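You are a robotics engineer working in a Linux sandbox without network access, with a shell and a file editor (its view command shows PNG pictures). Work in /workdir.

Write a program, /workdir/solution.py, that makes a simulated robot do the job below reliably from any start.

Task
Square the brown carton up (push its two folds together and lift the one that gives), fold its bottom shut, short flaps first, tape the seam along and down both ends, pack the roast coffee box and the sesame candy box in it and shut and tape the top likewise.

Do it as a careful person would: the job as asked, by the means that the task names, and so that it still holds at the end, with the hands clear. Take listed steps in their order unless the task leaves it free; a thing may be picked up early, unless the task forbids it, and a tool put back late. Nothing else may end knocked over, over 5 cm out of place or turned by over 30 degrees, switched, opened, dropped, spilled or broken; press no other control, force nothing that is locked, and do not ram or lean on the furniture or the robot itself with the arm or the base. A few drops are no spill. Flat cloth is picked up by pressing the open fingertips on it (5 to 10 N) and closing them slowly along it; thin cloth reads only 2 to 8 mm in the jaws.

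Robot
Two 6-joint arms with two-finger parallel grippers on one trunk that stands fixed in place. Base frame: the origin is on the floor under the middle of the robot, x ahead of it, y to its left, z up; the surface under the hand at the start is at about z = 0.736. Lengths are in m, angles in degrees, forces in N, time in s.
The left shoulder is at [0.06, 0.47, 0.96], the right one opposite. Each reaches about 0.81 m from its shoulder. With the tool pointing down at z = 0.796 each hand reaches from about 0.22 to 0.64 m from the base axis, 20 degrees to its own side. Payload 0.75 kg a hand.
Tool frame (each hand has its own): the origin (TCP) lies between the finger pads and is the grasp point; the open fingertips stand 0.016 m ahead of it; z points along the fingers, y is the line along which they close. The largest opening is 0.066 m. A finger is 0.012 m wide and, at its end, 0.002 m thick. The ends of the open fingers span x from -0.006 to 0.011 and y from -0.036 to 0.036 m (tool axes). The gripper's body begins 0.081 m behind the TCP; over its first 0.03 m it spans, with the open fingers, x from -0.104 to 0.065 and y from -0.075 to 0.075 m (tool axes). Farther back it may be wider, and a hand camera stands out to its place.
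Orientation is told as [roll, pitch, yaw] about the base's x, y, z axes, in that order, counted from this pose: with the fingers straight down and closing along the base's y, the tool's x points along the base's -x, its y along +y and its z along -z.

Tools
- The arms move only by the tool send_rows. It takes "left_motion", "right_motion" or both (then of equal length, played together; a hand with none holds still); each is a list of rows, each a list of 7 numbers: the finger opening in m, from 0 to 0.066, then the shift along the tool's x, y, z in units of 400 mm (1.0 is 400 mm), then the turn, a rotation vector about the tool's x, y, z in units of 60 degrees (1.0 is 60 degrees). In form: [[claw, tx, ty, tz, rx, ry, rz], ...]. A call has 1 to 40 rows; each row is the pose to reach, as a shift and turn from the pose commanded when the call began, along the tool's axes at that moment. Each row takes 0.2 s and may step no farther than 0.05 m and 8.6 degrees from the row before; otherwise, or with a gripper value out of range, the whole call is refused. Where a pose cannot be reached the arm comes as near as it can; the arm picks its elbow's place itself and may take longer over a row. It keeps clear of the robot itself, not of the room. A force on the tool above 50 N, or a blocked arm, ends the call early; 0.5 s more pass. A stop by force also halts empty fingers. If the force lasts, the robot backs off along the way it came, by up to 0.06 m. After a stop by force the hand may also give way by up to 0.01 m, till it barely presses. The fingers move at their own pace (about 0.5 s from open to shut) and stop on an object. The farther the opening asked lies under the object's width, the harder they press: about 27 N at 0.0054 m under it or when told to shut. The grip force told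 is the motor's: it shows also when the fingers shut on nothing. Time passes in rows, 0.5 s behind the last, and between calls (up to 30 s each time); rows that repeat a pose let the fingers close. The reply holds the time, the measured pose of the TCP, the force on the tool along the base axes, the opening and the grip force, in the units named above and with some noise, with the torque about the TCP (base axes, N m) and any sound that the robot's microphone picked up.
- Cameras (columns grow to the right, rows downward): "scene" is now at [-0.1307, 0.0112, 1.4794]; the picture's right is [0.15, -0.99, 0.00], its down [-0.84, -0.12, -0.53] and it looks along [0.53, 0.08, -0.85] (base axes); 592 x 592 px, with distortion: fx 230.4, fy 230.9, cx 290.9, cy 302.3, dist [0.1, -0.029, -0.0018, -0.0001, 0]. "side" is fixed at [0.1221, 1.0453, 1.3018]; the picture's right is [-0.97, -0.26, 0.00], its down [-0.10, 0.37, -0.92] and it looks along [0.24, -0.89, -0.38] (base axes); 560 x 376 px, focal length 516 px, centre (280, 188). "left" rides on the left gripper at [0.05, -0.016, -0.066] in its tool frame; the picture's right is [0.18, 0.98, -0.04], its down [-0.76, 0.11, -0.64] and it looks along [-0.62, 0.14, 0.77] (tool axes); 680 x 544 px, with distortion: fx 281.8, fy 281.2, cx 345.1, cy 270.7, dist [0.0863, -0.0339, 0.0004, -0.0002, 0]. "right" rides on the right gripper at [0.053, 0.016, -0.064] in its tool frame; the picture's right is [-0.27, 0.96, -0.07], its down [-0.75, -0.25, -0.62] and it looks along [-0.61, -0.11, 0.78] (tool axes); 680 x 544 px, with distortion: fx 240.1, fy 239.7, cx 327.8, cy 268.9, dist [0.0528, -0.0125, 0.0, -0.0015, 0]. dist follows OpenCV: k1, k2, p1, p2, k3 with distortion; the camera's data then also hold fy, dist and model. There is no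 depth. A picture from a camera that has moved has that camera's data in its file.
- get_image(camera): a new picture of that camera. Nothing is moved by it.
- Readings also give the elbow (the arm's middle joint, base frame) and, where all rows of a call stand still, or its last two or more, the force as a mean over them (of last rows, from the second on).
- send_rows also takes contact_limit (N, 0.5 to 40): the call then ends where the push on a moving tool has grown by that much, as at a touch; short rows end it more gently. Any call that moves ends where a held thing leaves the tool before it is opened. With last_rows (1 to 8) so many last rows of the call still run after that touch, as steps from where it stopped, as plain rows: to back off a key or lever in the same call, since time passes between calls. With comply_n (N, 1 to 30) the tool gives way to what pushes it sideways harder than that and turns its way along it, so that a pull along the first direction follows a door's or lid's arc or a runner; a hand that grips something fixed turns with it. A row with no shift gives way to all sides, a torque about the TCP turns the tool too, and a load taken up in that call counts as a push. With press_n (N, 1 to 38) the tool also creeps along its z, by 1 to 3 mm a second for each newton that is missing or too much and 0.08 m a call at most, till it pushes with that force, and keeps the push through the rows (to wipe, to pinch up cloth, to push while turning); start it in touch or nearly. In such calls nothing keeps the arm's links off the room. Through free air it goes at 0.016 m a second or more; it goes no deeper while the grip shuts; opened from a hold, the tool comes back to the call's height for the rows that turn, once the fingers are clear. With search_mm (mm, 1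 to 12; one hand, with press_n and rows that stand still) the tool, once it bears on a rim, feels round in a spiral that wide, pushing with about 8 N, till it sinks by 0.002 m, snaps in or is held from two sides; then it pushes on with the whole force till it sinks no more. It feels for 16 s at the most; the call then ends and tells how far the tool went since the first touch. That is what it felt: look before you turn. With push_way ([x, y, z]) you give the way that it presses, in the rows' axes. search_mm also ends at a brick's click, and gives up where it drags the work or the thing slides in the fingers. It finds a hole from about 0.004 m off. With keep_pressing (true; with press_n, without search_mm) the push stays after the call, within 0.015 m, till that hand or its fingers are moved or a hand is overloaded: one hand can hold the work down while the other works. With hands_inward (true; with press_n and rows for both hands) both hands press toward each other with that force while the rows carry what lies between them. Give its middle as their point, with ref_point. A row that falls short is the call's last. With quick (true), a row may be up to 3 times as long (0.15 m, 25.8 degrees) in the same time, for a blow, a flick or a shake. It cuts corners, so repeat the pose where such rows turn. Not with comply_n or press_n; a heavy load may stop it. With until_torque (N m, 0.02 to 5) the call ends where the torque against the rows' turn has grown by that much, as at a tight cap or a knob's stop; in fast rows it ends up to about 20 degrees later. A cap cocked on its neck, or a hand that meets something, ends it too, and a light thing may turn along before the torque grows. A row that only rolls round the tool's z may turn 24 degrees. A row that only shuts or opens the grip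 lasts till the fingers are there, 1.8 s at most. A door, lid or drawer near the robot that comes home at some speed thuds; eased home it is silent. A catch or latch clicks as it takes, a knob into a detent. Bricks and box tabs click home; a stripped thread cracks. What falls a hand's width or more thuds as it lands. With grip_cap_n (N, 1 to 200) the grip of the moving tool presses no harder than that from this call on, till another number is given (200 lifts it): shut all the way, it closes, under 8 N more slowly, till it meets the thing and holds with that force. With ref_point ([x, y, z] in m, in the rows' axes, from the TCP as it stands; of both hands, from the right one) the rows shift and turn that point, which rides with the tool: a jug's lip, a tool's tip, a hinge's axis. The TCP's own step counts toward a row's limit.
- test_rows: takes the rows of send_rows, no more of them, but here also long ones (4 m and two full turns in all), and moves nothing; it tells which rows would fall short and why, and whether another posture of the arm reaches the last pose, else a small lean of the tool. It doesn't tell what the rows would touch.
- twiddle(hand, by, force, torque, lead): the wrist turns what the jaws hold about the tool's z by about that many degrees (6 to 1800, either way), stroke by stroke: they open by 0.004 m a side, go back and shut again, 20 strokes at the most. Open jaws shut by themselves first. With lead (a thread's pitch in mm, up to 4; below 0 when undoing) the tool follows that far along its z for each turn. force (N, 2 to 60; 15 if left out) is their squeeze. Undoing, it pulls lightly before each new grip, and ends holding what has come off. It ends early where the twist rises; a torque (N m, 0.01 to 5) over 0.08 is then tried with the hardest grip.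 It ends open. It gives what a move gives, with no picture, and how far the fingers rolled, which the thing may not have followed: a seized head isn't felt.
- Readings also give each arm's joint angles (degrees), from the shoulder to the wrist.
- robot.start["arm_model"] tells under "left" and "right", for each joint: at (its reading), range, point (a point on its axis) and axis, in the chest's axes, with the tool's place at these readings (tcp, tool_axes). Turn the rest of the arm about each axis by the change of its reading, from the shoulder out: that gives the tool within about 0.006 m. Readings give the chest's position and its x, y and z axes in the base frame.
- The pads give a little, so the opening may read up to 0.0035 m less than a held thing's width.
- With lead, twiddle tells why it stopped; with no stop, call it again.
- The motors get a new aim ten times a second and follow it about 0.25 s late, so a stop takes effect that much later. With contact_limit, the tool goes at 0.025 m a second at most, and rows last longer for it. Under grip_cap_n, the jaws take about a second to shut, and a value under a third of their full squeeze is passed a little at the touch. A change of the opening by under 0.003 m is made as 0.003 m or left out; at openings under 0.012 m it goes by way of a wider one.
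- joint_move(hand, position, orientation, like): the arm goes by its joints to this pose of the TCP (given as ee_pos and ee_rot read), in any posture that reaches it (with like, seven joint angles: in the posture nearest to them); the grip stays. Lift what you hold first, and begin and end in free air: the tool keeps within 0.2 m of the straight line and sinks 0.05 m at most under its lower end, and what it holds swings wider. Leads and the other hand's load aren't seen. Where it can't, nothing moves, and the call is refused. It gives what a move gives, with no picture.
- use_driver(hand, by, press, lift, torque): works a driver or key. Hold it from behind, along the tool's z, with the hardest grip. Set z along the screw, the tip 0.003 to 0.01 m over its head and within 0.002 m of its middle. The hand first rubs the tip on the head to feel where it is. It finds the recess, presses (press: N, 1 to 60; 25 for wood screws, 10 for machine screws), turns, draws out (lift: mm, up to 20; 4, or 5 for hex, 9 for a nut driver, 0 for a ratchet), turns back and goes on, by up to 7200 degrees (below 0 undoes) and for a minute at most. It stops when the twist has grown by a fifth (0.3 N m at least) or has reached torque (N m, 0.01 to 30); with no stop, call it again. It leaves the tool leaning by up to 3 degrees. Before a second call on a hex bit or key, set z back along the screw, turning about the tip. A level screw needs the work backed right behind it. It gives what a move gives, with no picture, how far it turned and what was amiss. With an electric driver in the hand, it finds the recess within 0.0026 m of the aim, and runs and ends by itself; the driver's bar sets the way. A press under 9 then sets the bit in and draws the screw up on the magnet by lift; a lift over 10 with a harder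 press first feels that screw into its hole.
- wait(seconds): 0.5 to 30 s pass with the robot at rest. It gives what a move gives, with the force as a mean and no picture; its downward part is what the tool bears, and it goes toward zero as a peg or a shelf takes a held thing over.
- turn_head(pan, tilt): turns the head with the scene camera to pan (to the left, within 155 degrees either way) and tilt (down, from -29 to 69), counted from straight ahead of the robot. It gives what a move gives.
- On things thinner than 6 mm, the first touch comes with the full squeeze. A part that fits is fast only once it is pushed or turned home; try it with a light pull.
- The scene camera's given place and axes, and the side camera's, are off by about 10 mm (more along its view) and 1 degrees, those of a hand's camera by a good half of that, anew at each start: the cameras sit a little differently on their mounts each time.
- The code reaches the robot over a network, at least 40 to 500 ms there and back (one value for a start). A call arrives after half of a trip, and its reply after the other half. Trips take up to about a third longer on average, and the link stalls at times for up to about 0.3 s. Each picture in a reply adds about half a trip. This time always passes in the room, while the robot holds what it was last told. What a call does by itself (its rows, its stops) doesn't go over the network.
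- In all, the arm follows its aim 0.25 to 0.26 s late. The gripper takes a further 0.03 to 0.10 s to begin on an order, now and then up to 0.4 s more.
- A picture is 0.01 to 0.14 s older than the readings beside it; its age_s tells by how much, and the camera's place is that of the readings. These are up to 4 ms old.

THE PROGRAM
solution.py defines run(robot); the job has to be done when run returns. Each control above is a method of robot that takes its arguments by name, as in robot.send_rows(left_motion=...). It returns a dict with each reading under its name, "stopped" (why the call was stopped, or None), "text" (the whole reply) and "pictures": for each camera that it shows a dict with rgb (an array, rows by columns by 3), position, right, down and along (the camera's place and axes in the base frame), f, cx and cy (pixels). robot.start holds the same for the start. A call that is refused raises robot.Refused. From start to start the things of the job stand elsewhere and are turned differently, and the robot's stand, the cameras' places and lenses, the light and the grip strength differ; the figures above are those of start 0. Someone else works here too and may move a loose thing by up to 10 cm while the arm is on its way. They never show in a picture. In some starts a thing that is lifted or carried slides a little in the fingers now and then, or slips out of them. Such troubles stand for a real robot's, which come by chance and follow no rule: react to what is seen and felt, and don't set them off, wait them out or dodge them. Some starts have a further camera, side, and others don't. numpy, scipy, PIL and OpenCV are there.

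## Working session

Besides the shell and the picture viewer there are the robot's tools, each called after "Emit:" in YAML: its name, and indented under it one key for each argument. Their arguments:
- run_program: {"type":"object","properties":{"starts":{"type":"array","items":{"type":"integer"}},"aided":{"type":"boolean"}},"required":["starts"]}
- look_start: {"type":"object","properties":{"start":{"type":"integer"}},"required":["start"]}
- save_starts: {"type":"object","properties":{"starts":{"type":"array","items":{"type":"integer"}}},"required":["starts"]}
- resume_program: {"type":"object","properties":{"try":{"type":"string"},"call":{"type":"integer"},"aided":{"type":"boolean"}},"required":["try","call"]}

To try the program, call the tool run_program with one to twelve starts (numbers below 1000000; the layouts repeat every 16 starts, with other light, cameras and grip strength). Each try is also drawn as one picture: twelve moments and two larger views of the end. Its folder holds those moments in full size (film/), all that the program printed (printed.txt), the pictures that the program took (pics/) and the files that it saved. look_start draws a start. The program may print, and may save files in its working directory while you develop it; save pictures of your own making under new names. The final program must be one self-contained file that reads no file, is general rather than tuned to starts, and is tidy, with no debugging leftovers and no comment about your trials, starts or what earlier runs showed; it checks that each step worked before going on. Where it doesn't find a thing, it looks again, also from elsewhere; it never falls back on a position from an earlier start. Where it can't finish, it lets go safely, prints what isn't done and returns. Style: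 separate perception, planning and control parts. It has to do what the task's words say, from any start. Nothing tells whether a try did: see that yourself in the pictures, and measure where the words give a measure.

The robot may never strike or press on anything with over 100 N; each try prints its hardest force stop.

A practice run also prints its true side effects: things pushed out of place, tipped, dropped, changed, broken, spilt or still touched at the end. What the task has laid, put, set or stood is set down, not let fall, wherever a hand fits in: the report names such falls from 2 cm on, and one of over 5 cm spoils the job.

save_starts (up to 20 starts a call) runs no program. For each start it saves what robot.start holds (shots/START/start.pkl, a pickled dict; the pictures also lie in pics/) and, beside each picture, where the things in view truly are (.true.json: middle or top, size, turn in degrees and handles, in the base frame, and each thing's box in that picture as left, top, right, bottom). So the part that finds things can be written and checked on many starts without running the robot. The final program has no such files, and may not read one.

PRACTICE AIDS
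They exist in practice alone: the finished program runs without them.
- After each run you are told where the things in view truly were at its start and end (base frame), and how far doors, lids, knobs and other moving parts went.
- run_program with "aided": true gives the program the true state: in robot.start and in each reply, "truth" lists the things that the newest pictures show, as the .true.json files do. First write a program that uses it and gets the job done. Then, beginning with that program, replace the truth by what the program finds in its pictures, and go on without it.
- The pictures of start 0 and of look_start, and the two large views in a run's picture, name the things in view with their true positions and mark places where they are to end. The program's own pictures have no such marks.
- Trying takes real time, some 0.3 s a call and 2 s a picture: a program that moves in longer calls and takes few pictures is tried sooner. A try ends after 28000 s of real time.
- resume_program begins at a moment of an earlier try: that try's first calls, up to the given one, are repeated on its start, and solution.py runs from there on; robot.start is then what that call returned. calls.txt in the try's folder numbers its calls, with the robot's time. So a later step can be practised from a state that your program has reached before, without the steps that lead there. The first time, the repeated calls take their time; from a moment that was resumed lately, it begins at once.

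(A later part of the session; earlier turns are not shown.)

```bash
cd /workdir && ls && wc -l src/*.py
```

```text
dev
pics
runs
shots
solution.py
src
src_074
start0
view
   227 src/a_geometry.py
   147 src/b_shapes.py
   377 src/c_vision.py
    51 src/d_calibration.py
   197 src/e_planning.py
   222 src/f_poses.py
   273 src/g_control.py
   677 src/h_job.py
  2171 total
```

```bash
cd /workdir && cat src/h_job.py
```

```text
# ----------------------------------------------------------------------------
# The job
# ----------------------------------------------------------------------------

SHUT = (90, 90, 90, 90)
BOX_SQUEEZE, FULL_SQUEEZE = 11, 200
TRIES = 3

LYING_SPREAD = (0.02, 0.02, 0, 0, 0, 5, 6, 0, 0, 0, 0)
HANGING_SPREAD = (0.02, 0.02, 0.01, 10, 10, 10, 10, 0, 0, 0, 0)
STANDING_SPREAD = (0.025, 0.025, 0, 0, 0, 10, 8, 3, 3, 3, 3)
OPEN_SPREAD = (0.025, 0.025, 0, 0, 0, 8, 1.5, 3, 3, 8, 6)
SHUT_SPREAD = (0.025, 0.025, 0, 0, 0, 8, 1.5, 0, 0, 0, 0)


def require(condition, complaint):
    if not condition:
        raise Failure(complaint)


def close_to(a, b, distance, angle):
    return norm((a - b)[:3, 3]) < distance and norm(rotation_between(a, b)) < angle


class Workshop:
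    """What is known of the bench and the things on it, and how the arms get about among them."""

    def __init__(self, robot):
        self.rig = Rig(robot)
        self.sight = Sight(self.rig)
        self.left, self.right = self.rig.arms
        self.room = self.places = None
        self.flat = self.carton = self.gun = None
        self.boxes = {}

    def things(self, *but):
        """The bulk of the things that lie on the bench, without the named ones."""
        bulks = {name: box.shape() for name, box in self.boxes.items()}
        if self.gun is not None:
            bulks["gun"] = gun_bulk(self.gun)
        if self.carton or self.flat is not None:
            bulks["carton"] = self.carton.shape() if self.carton else flat_bulk(self.flat)
        return [solid for name, bulk in bulks.items() if name not in but for solid in bulk]

    def views_of(self, name, *arms):
        return [view.without(self.things(name)) for view in self.sight.look(*arms)]

    def see_flat(self, *arms):
        base = find_flat_carton(self.views_of("carton", *arms), self.room.bench)
        require(base is not None, "the flat carton is not to be seen")
        self.flat, self.carton = base, None
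        return base

    def see_carton(self, guess, spread, *arms, resting=True):
        carton = find_carton(self.views_of("carton", *arms), guess, spread, self.room.bench if resting else None)
        require(carton, "the carton does not look as it should")
        self.flat, self.carton = None, carton
        return carton

    def see_box(self, name, *arms):
        box = find_box(self.views_of(name, *arms), self.room.bench, name)
        require(box, f"the {name} is not to be seen")
        self.boxes[name] = box
        return box

    def see_gun(self, *arms):
        base = find_gun(self.views_of("gun", *arms), self.room.bench)
        require(base is not None, "the tape gun is not to be seen")
        self.gun = base
        return base

    def survey(self, view, bench):
        """Finds the gun, the boxes and the bench's extent in a view in which the flat carton is known."""
        self.boxes, self.gun = {}, find_gun([view.without(flat_shape(self.flat))], bench)
        require(self.gun is not None, "the tape gun is not to be seen")
        for name in 2 * list(BOX_SIZES):
            box = find_box([view.without(self.things(name))], bench, name)
            if box:
                self.boxes[name] = box
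        require(len(self.boxes) == len(BOX_SIZES), "a box is not to be seen")
        self.room = Room(bench, *survey_bench(view, bench, self.things()))

    def swing(self, arm, goal, grip=None):
        """Takes an arm to these joint angles, round whatever is in the way and never turning its load over."""
        arm.ease()
        other = self.rig.other(arm)
        cuboids, others = self.things(), other.spheres(other.q)
        least = min(0.02, elbow_room(arm.model, arm.aim_q), elbow_room(arm.model, goal)) - 0.005

        def allowed(q):
            return arm.model.tool(q)[2, :3] @ arm.cargo.top > -0.3 and elbow_room(arm.model, q) > least

        route = Router(arm.spheres, lambda spheres: self.room.clearances(spheres, cuboids, others), allowed, arm.aim_q, goal).route()
        require(route, f"the {arm.name} arm finds no way")
        self.rig.swing(arm, route, grip)

    def travel(self, arm, *poses, grip=None):
        """Takes a hand to the first pose, in a posture from which it can go on through the others."""
        path = best_path(arm.model, list(poses), arm.aim_q)
        require(path, f"the {arm.name} hand cannot reach {poses[-1][:3, 3].round(2)}")
        self.swing(arm, path[0], grip)

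    def park(self, *arms):
        for arm in arms:
            self.swing(arm, PARKED)


class Job(Workshop):
    """The steps of the job. Each one looks first, and checks what it has done."""

    def __init__(self, robot):
        super().__init__(robot)
        self.gun_home = self.gun_grip = self.held_box = None
        self.gun_slid = 0.0

    # Getting ready

    def calibrate(self):
        self.rig.call("turn_head", pan=0, tilt=55)
        for arm in self.rig.arms:
            self.rig.anchor(arm)
        self.rig.play({arm: [(PARKED, OPEN, np.zeros(3))] for arm in self.rig.arms})
        shots = [self.sight.shot()]
        scene = shots[0][2]
        self.flat = before = find_flat_carton([scene], BENCH_HEIGHT, 0.015)
        require(before is not None, "the flat carton is not to be seen")
        self.survey(scene, before[2, 3])
        target, cuboids = flat_middle(before)[:3, 3], self.things()
        for arm in self.rig.arms:
            candidates = viewpoints(arm.model, target, (0.22, 0.38),
                                    lambda q: self.room.clearances(arm.spheres(q), cuboids).min() > 0.06, 90)
            for q in telling_views(arm.model, candidates, target, 8):
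                self.swing(arm, q)
                self.rig.wait(0.5)
                shots.append(self.sight.shot(arm))
            self.park(arm)
        require(close_to(before, self.see_flat(), 0.003, 1), "the carton was moved while it was measured")
        calibration = Calibration({arm.name: arm.told for arm in self.rig.arms}, scene.camera, before)
        require(np.percentile(calibration.solve(shots), 25) > 0.5, "the cameras do not agree")
        self.sight.scene_camera, self.flat = calibration.scene, placed(calibration.base)
        for arm in self.rig.arms:
            arm.model = calibration.arms[arm.name]

    def make_room(self):
        """Chooses the work place, and sets the boxes down beside it ready for packing."""
        self.survey(self.sight.look()[0], self.flat[2, 3])
        self.attempt(self.free_gun)
        self.park(self.right)
        self.places = Places(self.room, self.right.model, self.gun)
        waiting = list(BOX_SIZES)
        while waiting:
            waiting.sort(key=lambda name: -max((grasp[0] for grasp in self.grasps(self.left, name, SHIFTING_GRIPS)), default=-99))
            self.attempt(self.set_aside, waiting.pop(0))

    # Boxes

    def grasps(self, arm, name, grips):
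        cuboids = self.things(name)
        return box_grasps(arm.model, self.boxes[name], lambda spheres: self.room.clearances(spheres, cuboids), grips)

    def take_box(self, arm, name, grips):
        for _ in range(3):
            grasps = self.grasps(arm, name, grips)
            require(grasps, f"the {arm.name} hand cannot take the {name}")
            _, expected, grip = grasps[0]
            self.travel(arm, backed(expected.base @ grip, 0.1), expected.base @ grip, grip=OPEN)
            box = self.see_box(name, arm)
            box = replace(box, base=box.base @ turn_z(180 * (box.base[:3, 0] @ expected.base[:3, 0] < 0)))
            if close_to(box.base, expected.base, 0.015, 12):
                break
        else:
            raise Failure(f"the {name} does not stay in its place")
        grip = raised(grip, box.size[2] - expected.size[2])
        tool = box.base @ grip
        self.rig.steer(arm.to(backed(tool, 0.04)), most=2, speed=0.08)
        self.rig.reach_down(arm, tool)
        self.rig.move(arm.to(grip=0), hold=5, grip_cap_n=BOX_SQUEEZE)
        require(abs(arm.gap + 0.002 - box.size[1]) < 0.009, f"the fingers missed the {name}")
        self.held_box = self.boxes.pop(name), grip
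        arm.cargo = Cargo(filling_spheres(box.shape(), tool), tool[2, :3], 5000 * box.size.prod())
        self.rig.move(arm.to(raised(tool, 0.04)), speed=0.06)

    def release_box(self, arm):
        self.held_box, arm.cargo = None, arm.NOTHING
        self.rig.move(arm.to())
        self.rig.move(arm.to(grip=min(OPEN, arm.gap + 0.014)), hold=2)
        self.rig.move(arm.to(), grip_cap_n=FULL_SQUEEZE)

    def put_box(self, arm, places):
        box, grip = self.held_box
        base = next((base for base in places
                     if best_path(arm.model, [raised(base @ grip, 0.04), base @ grip, backed(base @ grip, 0.08)], PARKED)), None)
        require(base is not None, f"there is no room for the {box.name}")
        self.travel(arm, raised(base @ grip, 0.04), base @ grip)
        self.rig.steer(arm.to(raised(base @ grip, 0.012), raised(base @ grip, -0.001)), most=3)
        self.release_box(arm)
        self.boxes[box.name] = replace(box, base=base)
        self.rig.move(arm.to(backed(arm.aim, 0.08), grip=OPEN))

    def set_aside(self, name):
        box = self.see_box(name)
        if not self.grasps(self.left, name, SHIFTING_GRIPS):
            self.park(self.left)
            self.take_box(self.right, name, SHIFTING_GRIPS)
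            self.put_box(self.right, relay_places(self.room, self.left.model, box, self.things()))
            self.park(self.right)
        self.take_box(self.left, name, SHIFTING_GRIPS)
        self.put_box(self.left, parking_places(self.room, self.left.model, self.places, box, self.things()))

    # Squaring the carton up

    def slide_flat(self, goal):
        """Takes the flat carton between both hands' fingertips, just off the bench, and slides it toward a goal."""
        rig, start = self.rig, self.flat
        plan = sliding_plan([arm.model for arm in rig.arms], self.room, self.things("carton"), start, goal)
        require(plan, "the hands do not get at the flat carton's edges")

        def at(stage, out, heights, force=0):
            return [arm.to(raised(at_edge(edges[stage], *stance, out), height), push=-force * edges[stage][:3, 1])
                    for arm, (edges, stance), height in zip(rig.arms, plan, heights * np.ones(2))]

        for arm, (edges, stance) in zip(rig.arms, plan):
            tools = [at_edge(edge, *stance, 0.008) for edge in edges]
            self.travel(arm, raised(tools[0], 0.07), *tools, grip=0)
        if not close_to(self.see_flat(), start, 0.005, 2):
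            return
        rig.steer(*at(0, 0.01, 0.025), most=2)
        rig.move(*at(0, 0.01, -0.006), speed=0.03)
        touched = np.array([-0.006 - arm.lag[2] for arm in rig.arms])
        if touched.max() < 0.0075:
            rig.steer(*at(0, 0.01, touched + 0.003), most=2)
            for stage in range(4):
                rig.move(*at(stage, 0, touched + 0.003 + 0.002 * (stage > 0), force=4), speed=0.05 if stage else 0.02)
            for arm in rig.arms:
                arm.ease()
            rig.move(*at(-1, 0.012, touched + 0.004))
        rig.move(*(arm.to(raised(arm.aim, 0.05)) for arm in rig.arms))

    def lay_out(self):
        """Brings the flat carton to where both hands reach its folds."""
        goal = self.places.opening
        for _ in range(6):
            if close_to(flat_middle(self.see_flat()), flat_middle(goal), 0.016, 5):
                return
            self.slide_flat(goal)
        raise Failure("the flat carton does not follow the fingers")

    def open_up(self):
        """Pushes the two folds together and lifts the right one, which gives; the right hand stays on it."""
        rig, left, right = self.rig, self.left, self.right
        self.lay_out()
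        base = self.flat
        self.travel(left, at_left_fold(base, 0.02, 0.06), at_left_fold(base), grip=OPEN)
        self.travel(right, raised(at_right_fold(base, 2, 0.02), 0.055), at_right_fold(base, 2),
                    at_right_fold(base, 95, lean=45), grip=OPEN)
        require(close_to(self.see_flat(left, right), base, 0.015, 4), "the flat carton was moved")
        base, along = self.flat, self.flat[:3, 0]
        rig.move(left.to(grip=0), right.to(grip=0))
        rig.steer(left.to(at_left_fold(base, 0.018, 0.006), at_left_fold(base, 0.008)),
                  right.to(at_right_fold(base, 2, 0.014), at_right_fold(base, 2, 0.007)), most=1.5)
        rig.move(left.to(at_left_fold(base)), right.to(at_right_fold(base, 2)), speed=0.03)
        rig.move(left.to(push=5 * along), right.to(push=-5 * along))
        rig.move(right.to(raised(right.aim, 0.02)), speed=0.03)

        def span():
            return norm(apply(left.pose, TIP * Z) - apply(right.pose, TIP * Z))

        flat_span = span()
        for force in (11, 14, 17):
            rig.move(left.to(push=force * along), right.to(push=-force * along))
        for force in (12, 20, 25):
            rig.move(left.to(push=force * along), right.to(at_right_fold(base, 30), push=-force * along), speed=0.04)
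            if span() < flat_span - 0.007:
                break
        require(0.007 < flat_span - span() < 0.05, "the carton did not give")
        rig.move(left.to(at_left_fold(base, 0, 0.004, 44), push=6 * along),
                 right.to(at_right_fold(base, 40), push=-6 * along), speed=0.04)
        rig.move(left.to(push=along), right.to(*(at_right_fold(base, corner, lean=45) for corner in (50, 60, 70, 80, 88, 95)),
                                               push=-along), speed=0.06)
        rig.move(right.to(push=-10 * Z - 2 * along))
        rig.move(left.to(at_left_fold(base, 0.04, 0.006, 44), at_left_fold(base, 0.08, 0.1, 55), push=0))
        require(self.see_carton(Carton.lying(base, 93), LYING_SPREAD).corner > 75, "the carton fell flat again")

    def stand_up(self):
        """Takes the lying carton by a short bottom flap and stands it on its top flaps."""
        rig, left, right, carton = self.rig, self.left, self.right, self.carton
        hold = pinching(carton, -1, 38, 0.018, 0.107)
        goal = Carton(raised(self.places.squaring, HALF_TUBE) @ turn_z(-10), 55)
        first, last = carton.end_wall(-1), goal.end_wall(-1)

        def tool(share, lift):
            middle = first[:3, 3] + share * (last - first)[:3, 3]
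            middle[2] = self.room.bench + lift + SIDE * cos(90 * share) + HALF_TUBE * sin(90 * share)
            turn = heading(first) + share * wrap(heading(last) - heading(first))
            return shift(*middle) @ turn_z(turn) @ turn_x(90 - 90 * share) @ inverse(first) @ hold

        way = [tool(share, 0.03) for share in (0.05, 0.25, 0.5, 0.75, 1)]
        self.travel(left, backed(hold, 0.055), hold, *way, grip=0.045)
        rig.steer(left.to(backed(hold, 0.04), hold), most=2, speed=0.08)
        self.pinch(left)
        rig.move(right.to(push=0))
        outward = carton.middle[:3, 0]
        rig.move(right.to(shift(*0.04 * outward + 0.01 * Z) @ right.aim, shift(*0.13 * outward + 0.1 * Z) @ right.aim), speed=0.08)
< truncated lines 306-389 >
..., grip=0.052)
        rig.move(left.to(on_near_flap(rim, -12, 0.055)))
        rig.steer(left.to(*(on_near_flap(rim, angle, 0.055 - angle / 9000) for angle in (10, 30, 50, 70, 86, 99))), again=1)
        left.ease(keep_force=True)
        rig.move(right.to(push=0))
        rig.move(right.to(grip=0.02), hold=1)
        rig.move(right.to(on_far_flap(rim, -10, 0.055), grip=OPEN), speed=0.05)
        rig.steer(right.to(*(on_far_flap(rim, angle, 0.055 - angle / 12000) for angle in (10, 30, 50, 70, 90, 100))), left.to())
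        rig.steer(right.to(on_far_flap(rim, 98, 0.075), on_short_flaps(rim)), left.to(), speed=0.04, again=1)
        left.ease()
        rig.move(left.to(raised(left.aim, 0.05), leaning(rim, (-0.13, 0.05, 0.13), -26, 10), push=0), speed=0.08)
        rig.steer(right.to(), most=16, again=2)
        self.carton = replace(self.carton, upper=(96, 96, *self.carton.upper[2:]))

    def fold_long_flaps(self):
        """Ends with the open left hand astride the seam, holding both of them down."""
        rig, left, right = self.rig, self.left, self.right

        def way(carton):
            return [by_corner(carton.rim, angle) for angle in np.linspace(carton.upper[3], 58, 6)]

        self.take_flaps(OPEN_SPREAD, {left: way})
        rim = self.carton.rim
        rig.move(left.to(*way(self.carton)))
        for angle, lag, gap in ((63, 15, 0.014), (70, 38, 0.024), (80, 65, 0.03), (90, 102, 0.03)):
            rig.steer(left.to(by_corner(rim, angle, lag, gap), grip=gap), most=6)
        left.ease()
        rig.move(left.to(push=-8 * Z))
        right.ease()
        rig.move(right.to(raised(right.aim, 0.04), shift(*-0.04 * rim[:3, 1]) @ backed(raised(right.aim, 0.04), 0.08), grip=0.04), speed=0.08)
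        rig.move(left.to(on_left_flap(rim, 0), grip=0), speed=0.04)
        rig.move(left.to(push=-28 * Z))
        self.carton = replace(self.carton, upper=(90, 90, self.carton.upper[2], 90))
        rim = self.see_carton(self.carton, OPEN_SPREAD).rim
        sweep = [on_right_flap(rim, angle) for angle in (-45, -15, 5, 25, 45, 62, 78)] + [on_right_flap(rim, 90, 0.05)]
        self.travel(right, on_right_flap(rim, -65, 0.095), *sweep, grip=0)
        rig.steer(right.to(*sweep), most=7)
        right.ease()
        rig.move(right.to(push=-15 * Z))
        rig.move(left.to(push=-4 * Z))
        rig.move(left.to(on_left_flap(rim, 0.012)))
        rig.move(left.to(astride_seam(rim, 0.012), grip=OPEN), speed=0.05)
        rig.steer(left.to(astride_seam(rim, 0), push=-8 * Z), most=3)
        rig.move(left.to(push=-28 * Z), right.to(push=0))
        rig.move(right.to(backed(right.aim, 0.12)))
        self.park(right)
        self.see_carton(replace(self.carton, upper=SHUT), SHUT_SPREAD)

    # Taping

    def grip_gun(self, grip):
        """Shuts the right hand on the handle of the lying gun."""
        rig, right = self.rig, self.right
        for _ in range(3):
            expected = self.gun
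            self.travel(right, raised(expected @ grip, 0.1), expected @ grip, grip=OPEN)
            if close_to(self.see_gun(right), expected, 0.015, 8):
                tool = self.gun @ grip
                rig.steer(right.to(raised(tool, 0.055), grip=0.05), most=2, speed=0.08)
                rig.reach_down(right, tool)
                rig.move(right.to(grip=0), hold=4)
                return require(0.016 < right.gap < 0.028, "the fingers missed the tape gun")
        raise Failure("the tape gun does not stay in its place")

    def release_gun(self, base):
        rig, right = self.rig, self.right
        self.gun, self.gun_grip, right.cargo = base, None, right.NOTHING
        right.ease()
        rig.move(right.to(), hold=1)
        rig.move(right.to(grip=0.05), hold=2)
        rig.move(right.to(raised(right.aim, 0.08)))

    def slide_gun(self, distance):
        """Slides the gun so far away from the robot."""
        self.see_gun()
        self.grip_gun(GUN_SLIDING_GRIP)
        goal = shift(distance) @ self.gun
        self.rig.steer(self.right.to(raised(goal, 0.001) @ GUN_SLIDING_GRIP), most=4, again=1)
        self.gun_slid += distance
        self.release_gun(goal)

    def free_gun(self):
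        """Slides the gun forward if the deck is in the way of the grip that it is worked with."""
        lack = DECK_EDGE + 0.018 - apply(self.see_gun(), GUN_HOLD - 0.177 * X)[0]
        if lack > 0:
            self.slide_gun(lack + 0.015)

    def take_gun(self):
        """Brings the gun upright to the carton's far end."""
        self.see_gun()
        self.grip_gun(GUN_GRIP)
        self.gun_home, self.gun, rim = self.gun, None, self.carton.rim
        self.hold_gun(GUN_GRIP)
        self.rig.move(self.right.to(raised(self.right.aim, 0.06)), speed=0.04)
        self.hold_gun(shift(*GUN_HOLD) @ turn_y(-8) @ shift(*-GUN_HOLD) @ GUN_GRIP)
        way = (rolling(rim @ shift(y=-0.13), 0.14, 0.02, 0), rolling(rim, 0.14, -TAIL, 0), rolling(rim, 0, 0, 0), rolling(rim, -0.126, -TAIL, 58))
        self.travel(self.right, *(gun @ self.gun_grip for gun in way))
        self.see_held_gun()

    def hold_gun(self, grip):
        self.gun_grip = grip
        self.right.cargo = Cargo(filling_spheres(gun_bulk(np.eye(4)), grip), grip[2, :3], GUN_WEIGHT,
                                 apply(inverse(grip), GUN_MIDDLE), apply(inverse(grip), ROLLER))

    def see_held_gun(self):
        base = find_held_gun(self.sight.look(self.right)[1], self.right.pose @ inverse(self.gun_grip))
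        require(base is not None, "the tape gun does not sit in the hand")
        self.hold_gun(inverse(base) @ self.right.pose)

    def return_gun(self):
        tool = self.gun_home @ self.gun_grip
        self.travel(self.right, raised(tool, 0.05), tool)
        self.rig.steer(self.right.to(raised(tool, 0.015), tool), most=3, speed=0.04)
        self.release_gun(self.gun_home)

    def tape(self):
        """Lays one strip up the far end, along the seam and down the near end, and cuts it."""
        rig, left, right, rim = self.rig, self.left, self.right, self.carton.rim
        far, wall = rim[:3, 0], END + ROLLER_RADIUS

        def tool(along, height, tilt=0):
            return rolling(rim, along, height, tilt) @ self.gun_grip

        def roll(along, height, tilt, push):
            rig.move(right.to(tool(along, height, tilt), push=push), speed=0.035)

        def roller():
            return apply(inverse(rim) @ right.pose, right.cargo.nose)

        rig.steer(right.to(shift(*-0.08 * rim[:3, 1]) @ tool(0.145, -0.02), tool(0.14, -TAIL)), most=2, speed=0.08)
        roll(wall, -TAIL, 0, 0)
        roll(wall, -TAIL, 0, -6 * far)
        right.ease()
        rig.listen()
        roll(wall, -0.012, 6, -6 * far)
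        on_wall = roller()[0]
        for height in np.arange(-0.004, 0.03, 0.003):
            roll(wall - 0.004, height, 6, -6 * far)
            if roller()[0] < on_wall - 0.009:
                break
        roll(0.108, height, 6, -5 * far)
        require(roller()[0] < on_wall - 0.012, "the roller is caught at the carton's edge")
        roll(0.095, ROLLER_RADIUS, 6, -4 * far - 4 * Z)
        roll(0.06, ROLLER_RADIUS, 5, -2 * far - 8 * Z)
        roll(0.02, ROLLER_RADIUS, 5, -2 * far - 12 * Z)
        require("rip" in rig.listen(), "the tape did not take")
        rig.move(left.to(push=0))
        rig.move(left.to(raised(left.aim, 0.03)))
        rig.move(left.to(shift(*0.07 * rim[:3, 1]) @ left.aim, beside_seam(rim, 0.025), grip=0))
        rig.move(left.to(beside_seam(rim, 0.005)), speed=0.06)
        rig.move(left.to(push=-25 * Z))
        for along, tilt in ((-0.03, 25), (-0.08, 45), (-0.105, 58)):
            roll(along, ROLLER_RADIUS, tilt, -6 * Z)
        on_top = roller()[2]
        for along in np.arange(-0.111, -0.14, -0.003):
            roll(along, 0, 58, -6 * Z)
            if roller()[2] < on_top - 0.015:
                break
        roll(-wall, -0.022, 58, 4 * far)
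        roll(-wall, -0.032, 58, 6 * far)
        rig.listen()
        for tilt in (45, 40, 35, 30):
            roll(-wall, -0.035, tilt, 4 * far)
            if "snap" in rig.listen():
                break
        else:
            raise Failure("the tape was not cut")
        rig.move(right.to(tool(-0.15, 0.01 - TAIL, tilt), shift(*-0.04 * rim[:3, 1]) @ tool(-0.16, 0.04, tilt), push=0), speed=0.05)
        rig.move(left.to(push=0))
        rig.move(left.to(backed(left.aim, 0.1)))

    def seal(self):
        self.fold_short_flaps()
        self.fold_long_flaps()
        self.take_gun()
        self.tape()
        self.return_gun()
        self.check_seal()

    def check_seal(self):
        rim = self.see_carton(self.carton, SHUT_SPREAD).rim
        view = self.views_of("carton")[0]
        seam = apply(rim, [(along, across, CARD / 2) for along in np.linspace(-0.1, 0.1, 21) for across in (-0.006, 0.006)])
        end = apply(rim, [(-END, 0, -depth) for depth in np.linspace(0.008, 0.03, 6)])
        require(min(taped_share(view, seam), taped_share(view, end)) > 0.8, "the seam is not taped all along")

    # Packing

    def push_over_to_left(self):
        """Pushes the carton to where the left hand can lie level at its side."""
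        rig, right, goal = self.rig, self.right, self.places.turning
        foot = raised(self.carton.middle, -HALF_TUBE)
        way = unit(foot[:3, 1] + goal[:3, 1]) * max(0.01, (goal - foot)[1, 3])
        goal = pose(foot[:3, 3] + way, goal[:3, :3])
        self.travel(right, clamping(foot, -1, 0, 0.12, 0.035), clamping(goal, -1, 0, 0.088), grip=OPEN)
        rig.move(right.to(clamping(foot, -1, 0, 0.088, 0.01), clamping(goal, -1, 0, 0.088)), speed=0.04)
        rig.move(right.to(clamping(goal, -1, 0, 0.088, 0.02)))
        self.see_carton(replace(self.carton, middle=raised(goal, HALF_TUBE)), SHUT_SPREAD)

    def turn_over(self):
        rig, left, right, goal = self.rig, self.left, self.right, self.places.turned
        hands = ((left, 1), (right, -1))
        stages = ((0, 0.115), (20, 0.15), (45, 0.162), (90, 0.155), (135, 0.162), (160, 0.15), (180, 0.11))

        def way(side):
            return [clamping(foot, side, *stage) for stage in stages] + [clamping(goal, side, 180, 0.105)]

        foot = raised(self.carton.middle, -HALF_TUBE)
        for arm, side in hands:
            self.travel(arm, clamping(foot, side, 0, 0.12, 0.035), *way(side), grip=0.05 * (side > 0))
        require(close_to(raised(self.see_carton(self.carton, SHUT_SPREAD).middle, -HALF_TUBE), foot, 0.015, 6), "the carton was moved")
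        foot = raised(self.carton.middle, -HALF_TUBE)
        rig.steer(*(arm.to(clamping(foot, side, 0, 0.092, 0.012)) for arm, side in hands), most=2)
        rig.move(*(arm.to(clamping(foot, side, 0, 0.092)) for arm, side in hands), speed=0.04)
        rig.move(*(arm.to(push=-10 * side * foot[:3, 1]) for arm, side in hands))
        rig.move(*(arm.to(*way(side)[:-1]) for arm, side in hands), speed=0.08)
        rig.move(*(arm.to(way(side)[-1], clamping(goal, side, 180, 0.086), push=-10 * side * goal[:3, 1]) for arm, side in hands), speed=0.03)
        rig.move(left.to(push=0), right.to(push=0))
        rig.move(*(arm.to(clamping(goal, side, 180, 0.09, 0.02), clamping(goal, side, 180, 0.15, 0.04)) for arm, side in hands), speed=0.06)
        self.see_carton(Carton(goal, lower=90), OPEN_SPREAD)

    def pack(self, name, along, lean):
        """Sets a box crosswise in the carton; far from the middle it has to lean, for the hand to fit in."""
        rig, left = self.rig, self.left
        self.see_box(name)
        if not self.grasps(left, name, PACKING_GRIPS):
            self.set_aside(name)
        self.take_box(left, name, PACKING_GRIPS)
        box, grip = self.held_box

        def tool(height, along=0.0, lean=0):
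            height += 2 * CARD - HALF_SHUT + box.size[1] / 2 * sin(lean)
            return self.carton.middle @ shift(along, 0, height) @ turn_y(lean) @ turn_z(90) @ grip

        self.travel(left, tool(0.2), tool(0.03), tool(0, along, lean))
        self.see_carton(self.carton, OPEN_SPREAD)
        entry = max(along, 0)
        rig.steer(left.to(*(tool(height, entry) for height in (0.18, 0.13, 0.085, 0.03)), tool(0.012, along, lean), tool(0, along, lean)),
                  most=2, speed=0.07)
        require(abs(left.lag[2]) < 0.008, f"the {name} does not go in")
        self.release_box(left)
        rig.move(left.to(backed(left.aim, 0.035), tool(0.08, entry), tool(0.19, entry)), speed=0.08)

    # Keeping order

    def tidy_up(self):
        if self.gun_slid:
            self.slide_gun(-self.gun_slid)
        self.park(self.left, self.right)

    def clear_hand(self, arm):
        """Sets down what the hand still holds, or else draws it back from what it touches."""
        arm.ease()
        self.rig.move(arm.to(arm.pose, push=0))
        if arm.holds and arm.cargo.weight:
            self.rig.move(arm.to(raised(arm.aim, 0.03)), speed=0.05)
            return self.return_gun() if self.held_box is None else self.put_box(arm, [self.held_box[0].base])
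        if arm.cargo.weight:
            self.held_box, self.gun_grip, arm.cargo = None, None, arm.NOTHING
        if arm.holds:
            self.rig.move(arm.to(grip=min(OPEN, arm.gap + 0.025)), hold=2)
        self.rig.move(arm.to(backed(arm.aim, 0.07)), speed=0.06, grip_cap_n=FULL_SQUEEZE)

    def let_go(self, arms):
        for action, arm in product((self.clear_hand, self.park), arms):
            with suppress(Failure):
                action(arm)

    def attempt(self, step, *arguments, arms=None):
        """Does a step; where it fails, the hands let go and begin it anew, a few times."""
        for left in range(TRIES, 0, -1):
            try:
                return step(*arguments)
            except Failure as failure:
                print("Trouble:", failure)
                self.let_go(arms or self.rig.arms)
                if left == 1:
                    raise

    def steps(self):
        A = self.attempt
        gun = lambda: A(self.take_gun, arms=[self.right])
        return [("cal", lambda: A(self.calibrate)), ("room", self.make_room), ("open", lambda: A(self.open_up)),
                ("stand", self.stand_up), ("square", self.square_up),
                ("splay0", lambda: self.splay(self.places.sealing)), ("short", self.fold_short_flaps), ("long", self.fold_long_flaps), ("gun", gun), ("tape", self.tape),
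                ("back", self.return_gun), ("check", self.check_seal), ("push", self.push_over_to_left), ("turn", self.turn_over), ("splay", lambda: self.splay(self.places.packing)),
                ("coffee", lambda: A(self.pack, "roast coffee box", -0.065, 17)), ("candy", lambda: A(self.pack, "sesame candy box", 0.017, 0)),
                ("splay2", lambda: self.splay(self.places.sealing)), ("short2", self.fold_short_flaps), ("long2", self.fold_long_flaps), ("gun2", gun), ("tape2", self.tape),
                ("back2", self.return_gun), ("check2", self.check_seal), ("park", self.tidy_up)]
```

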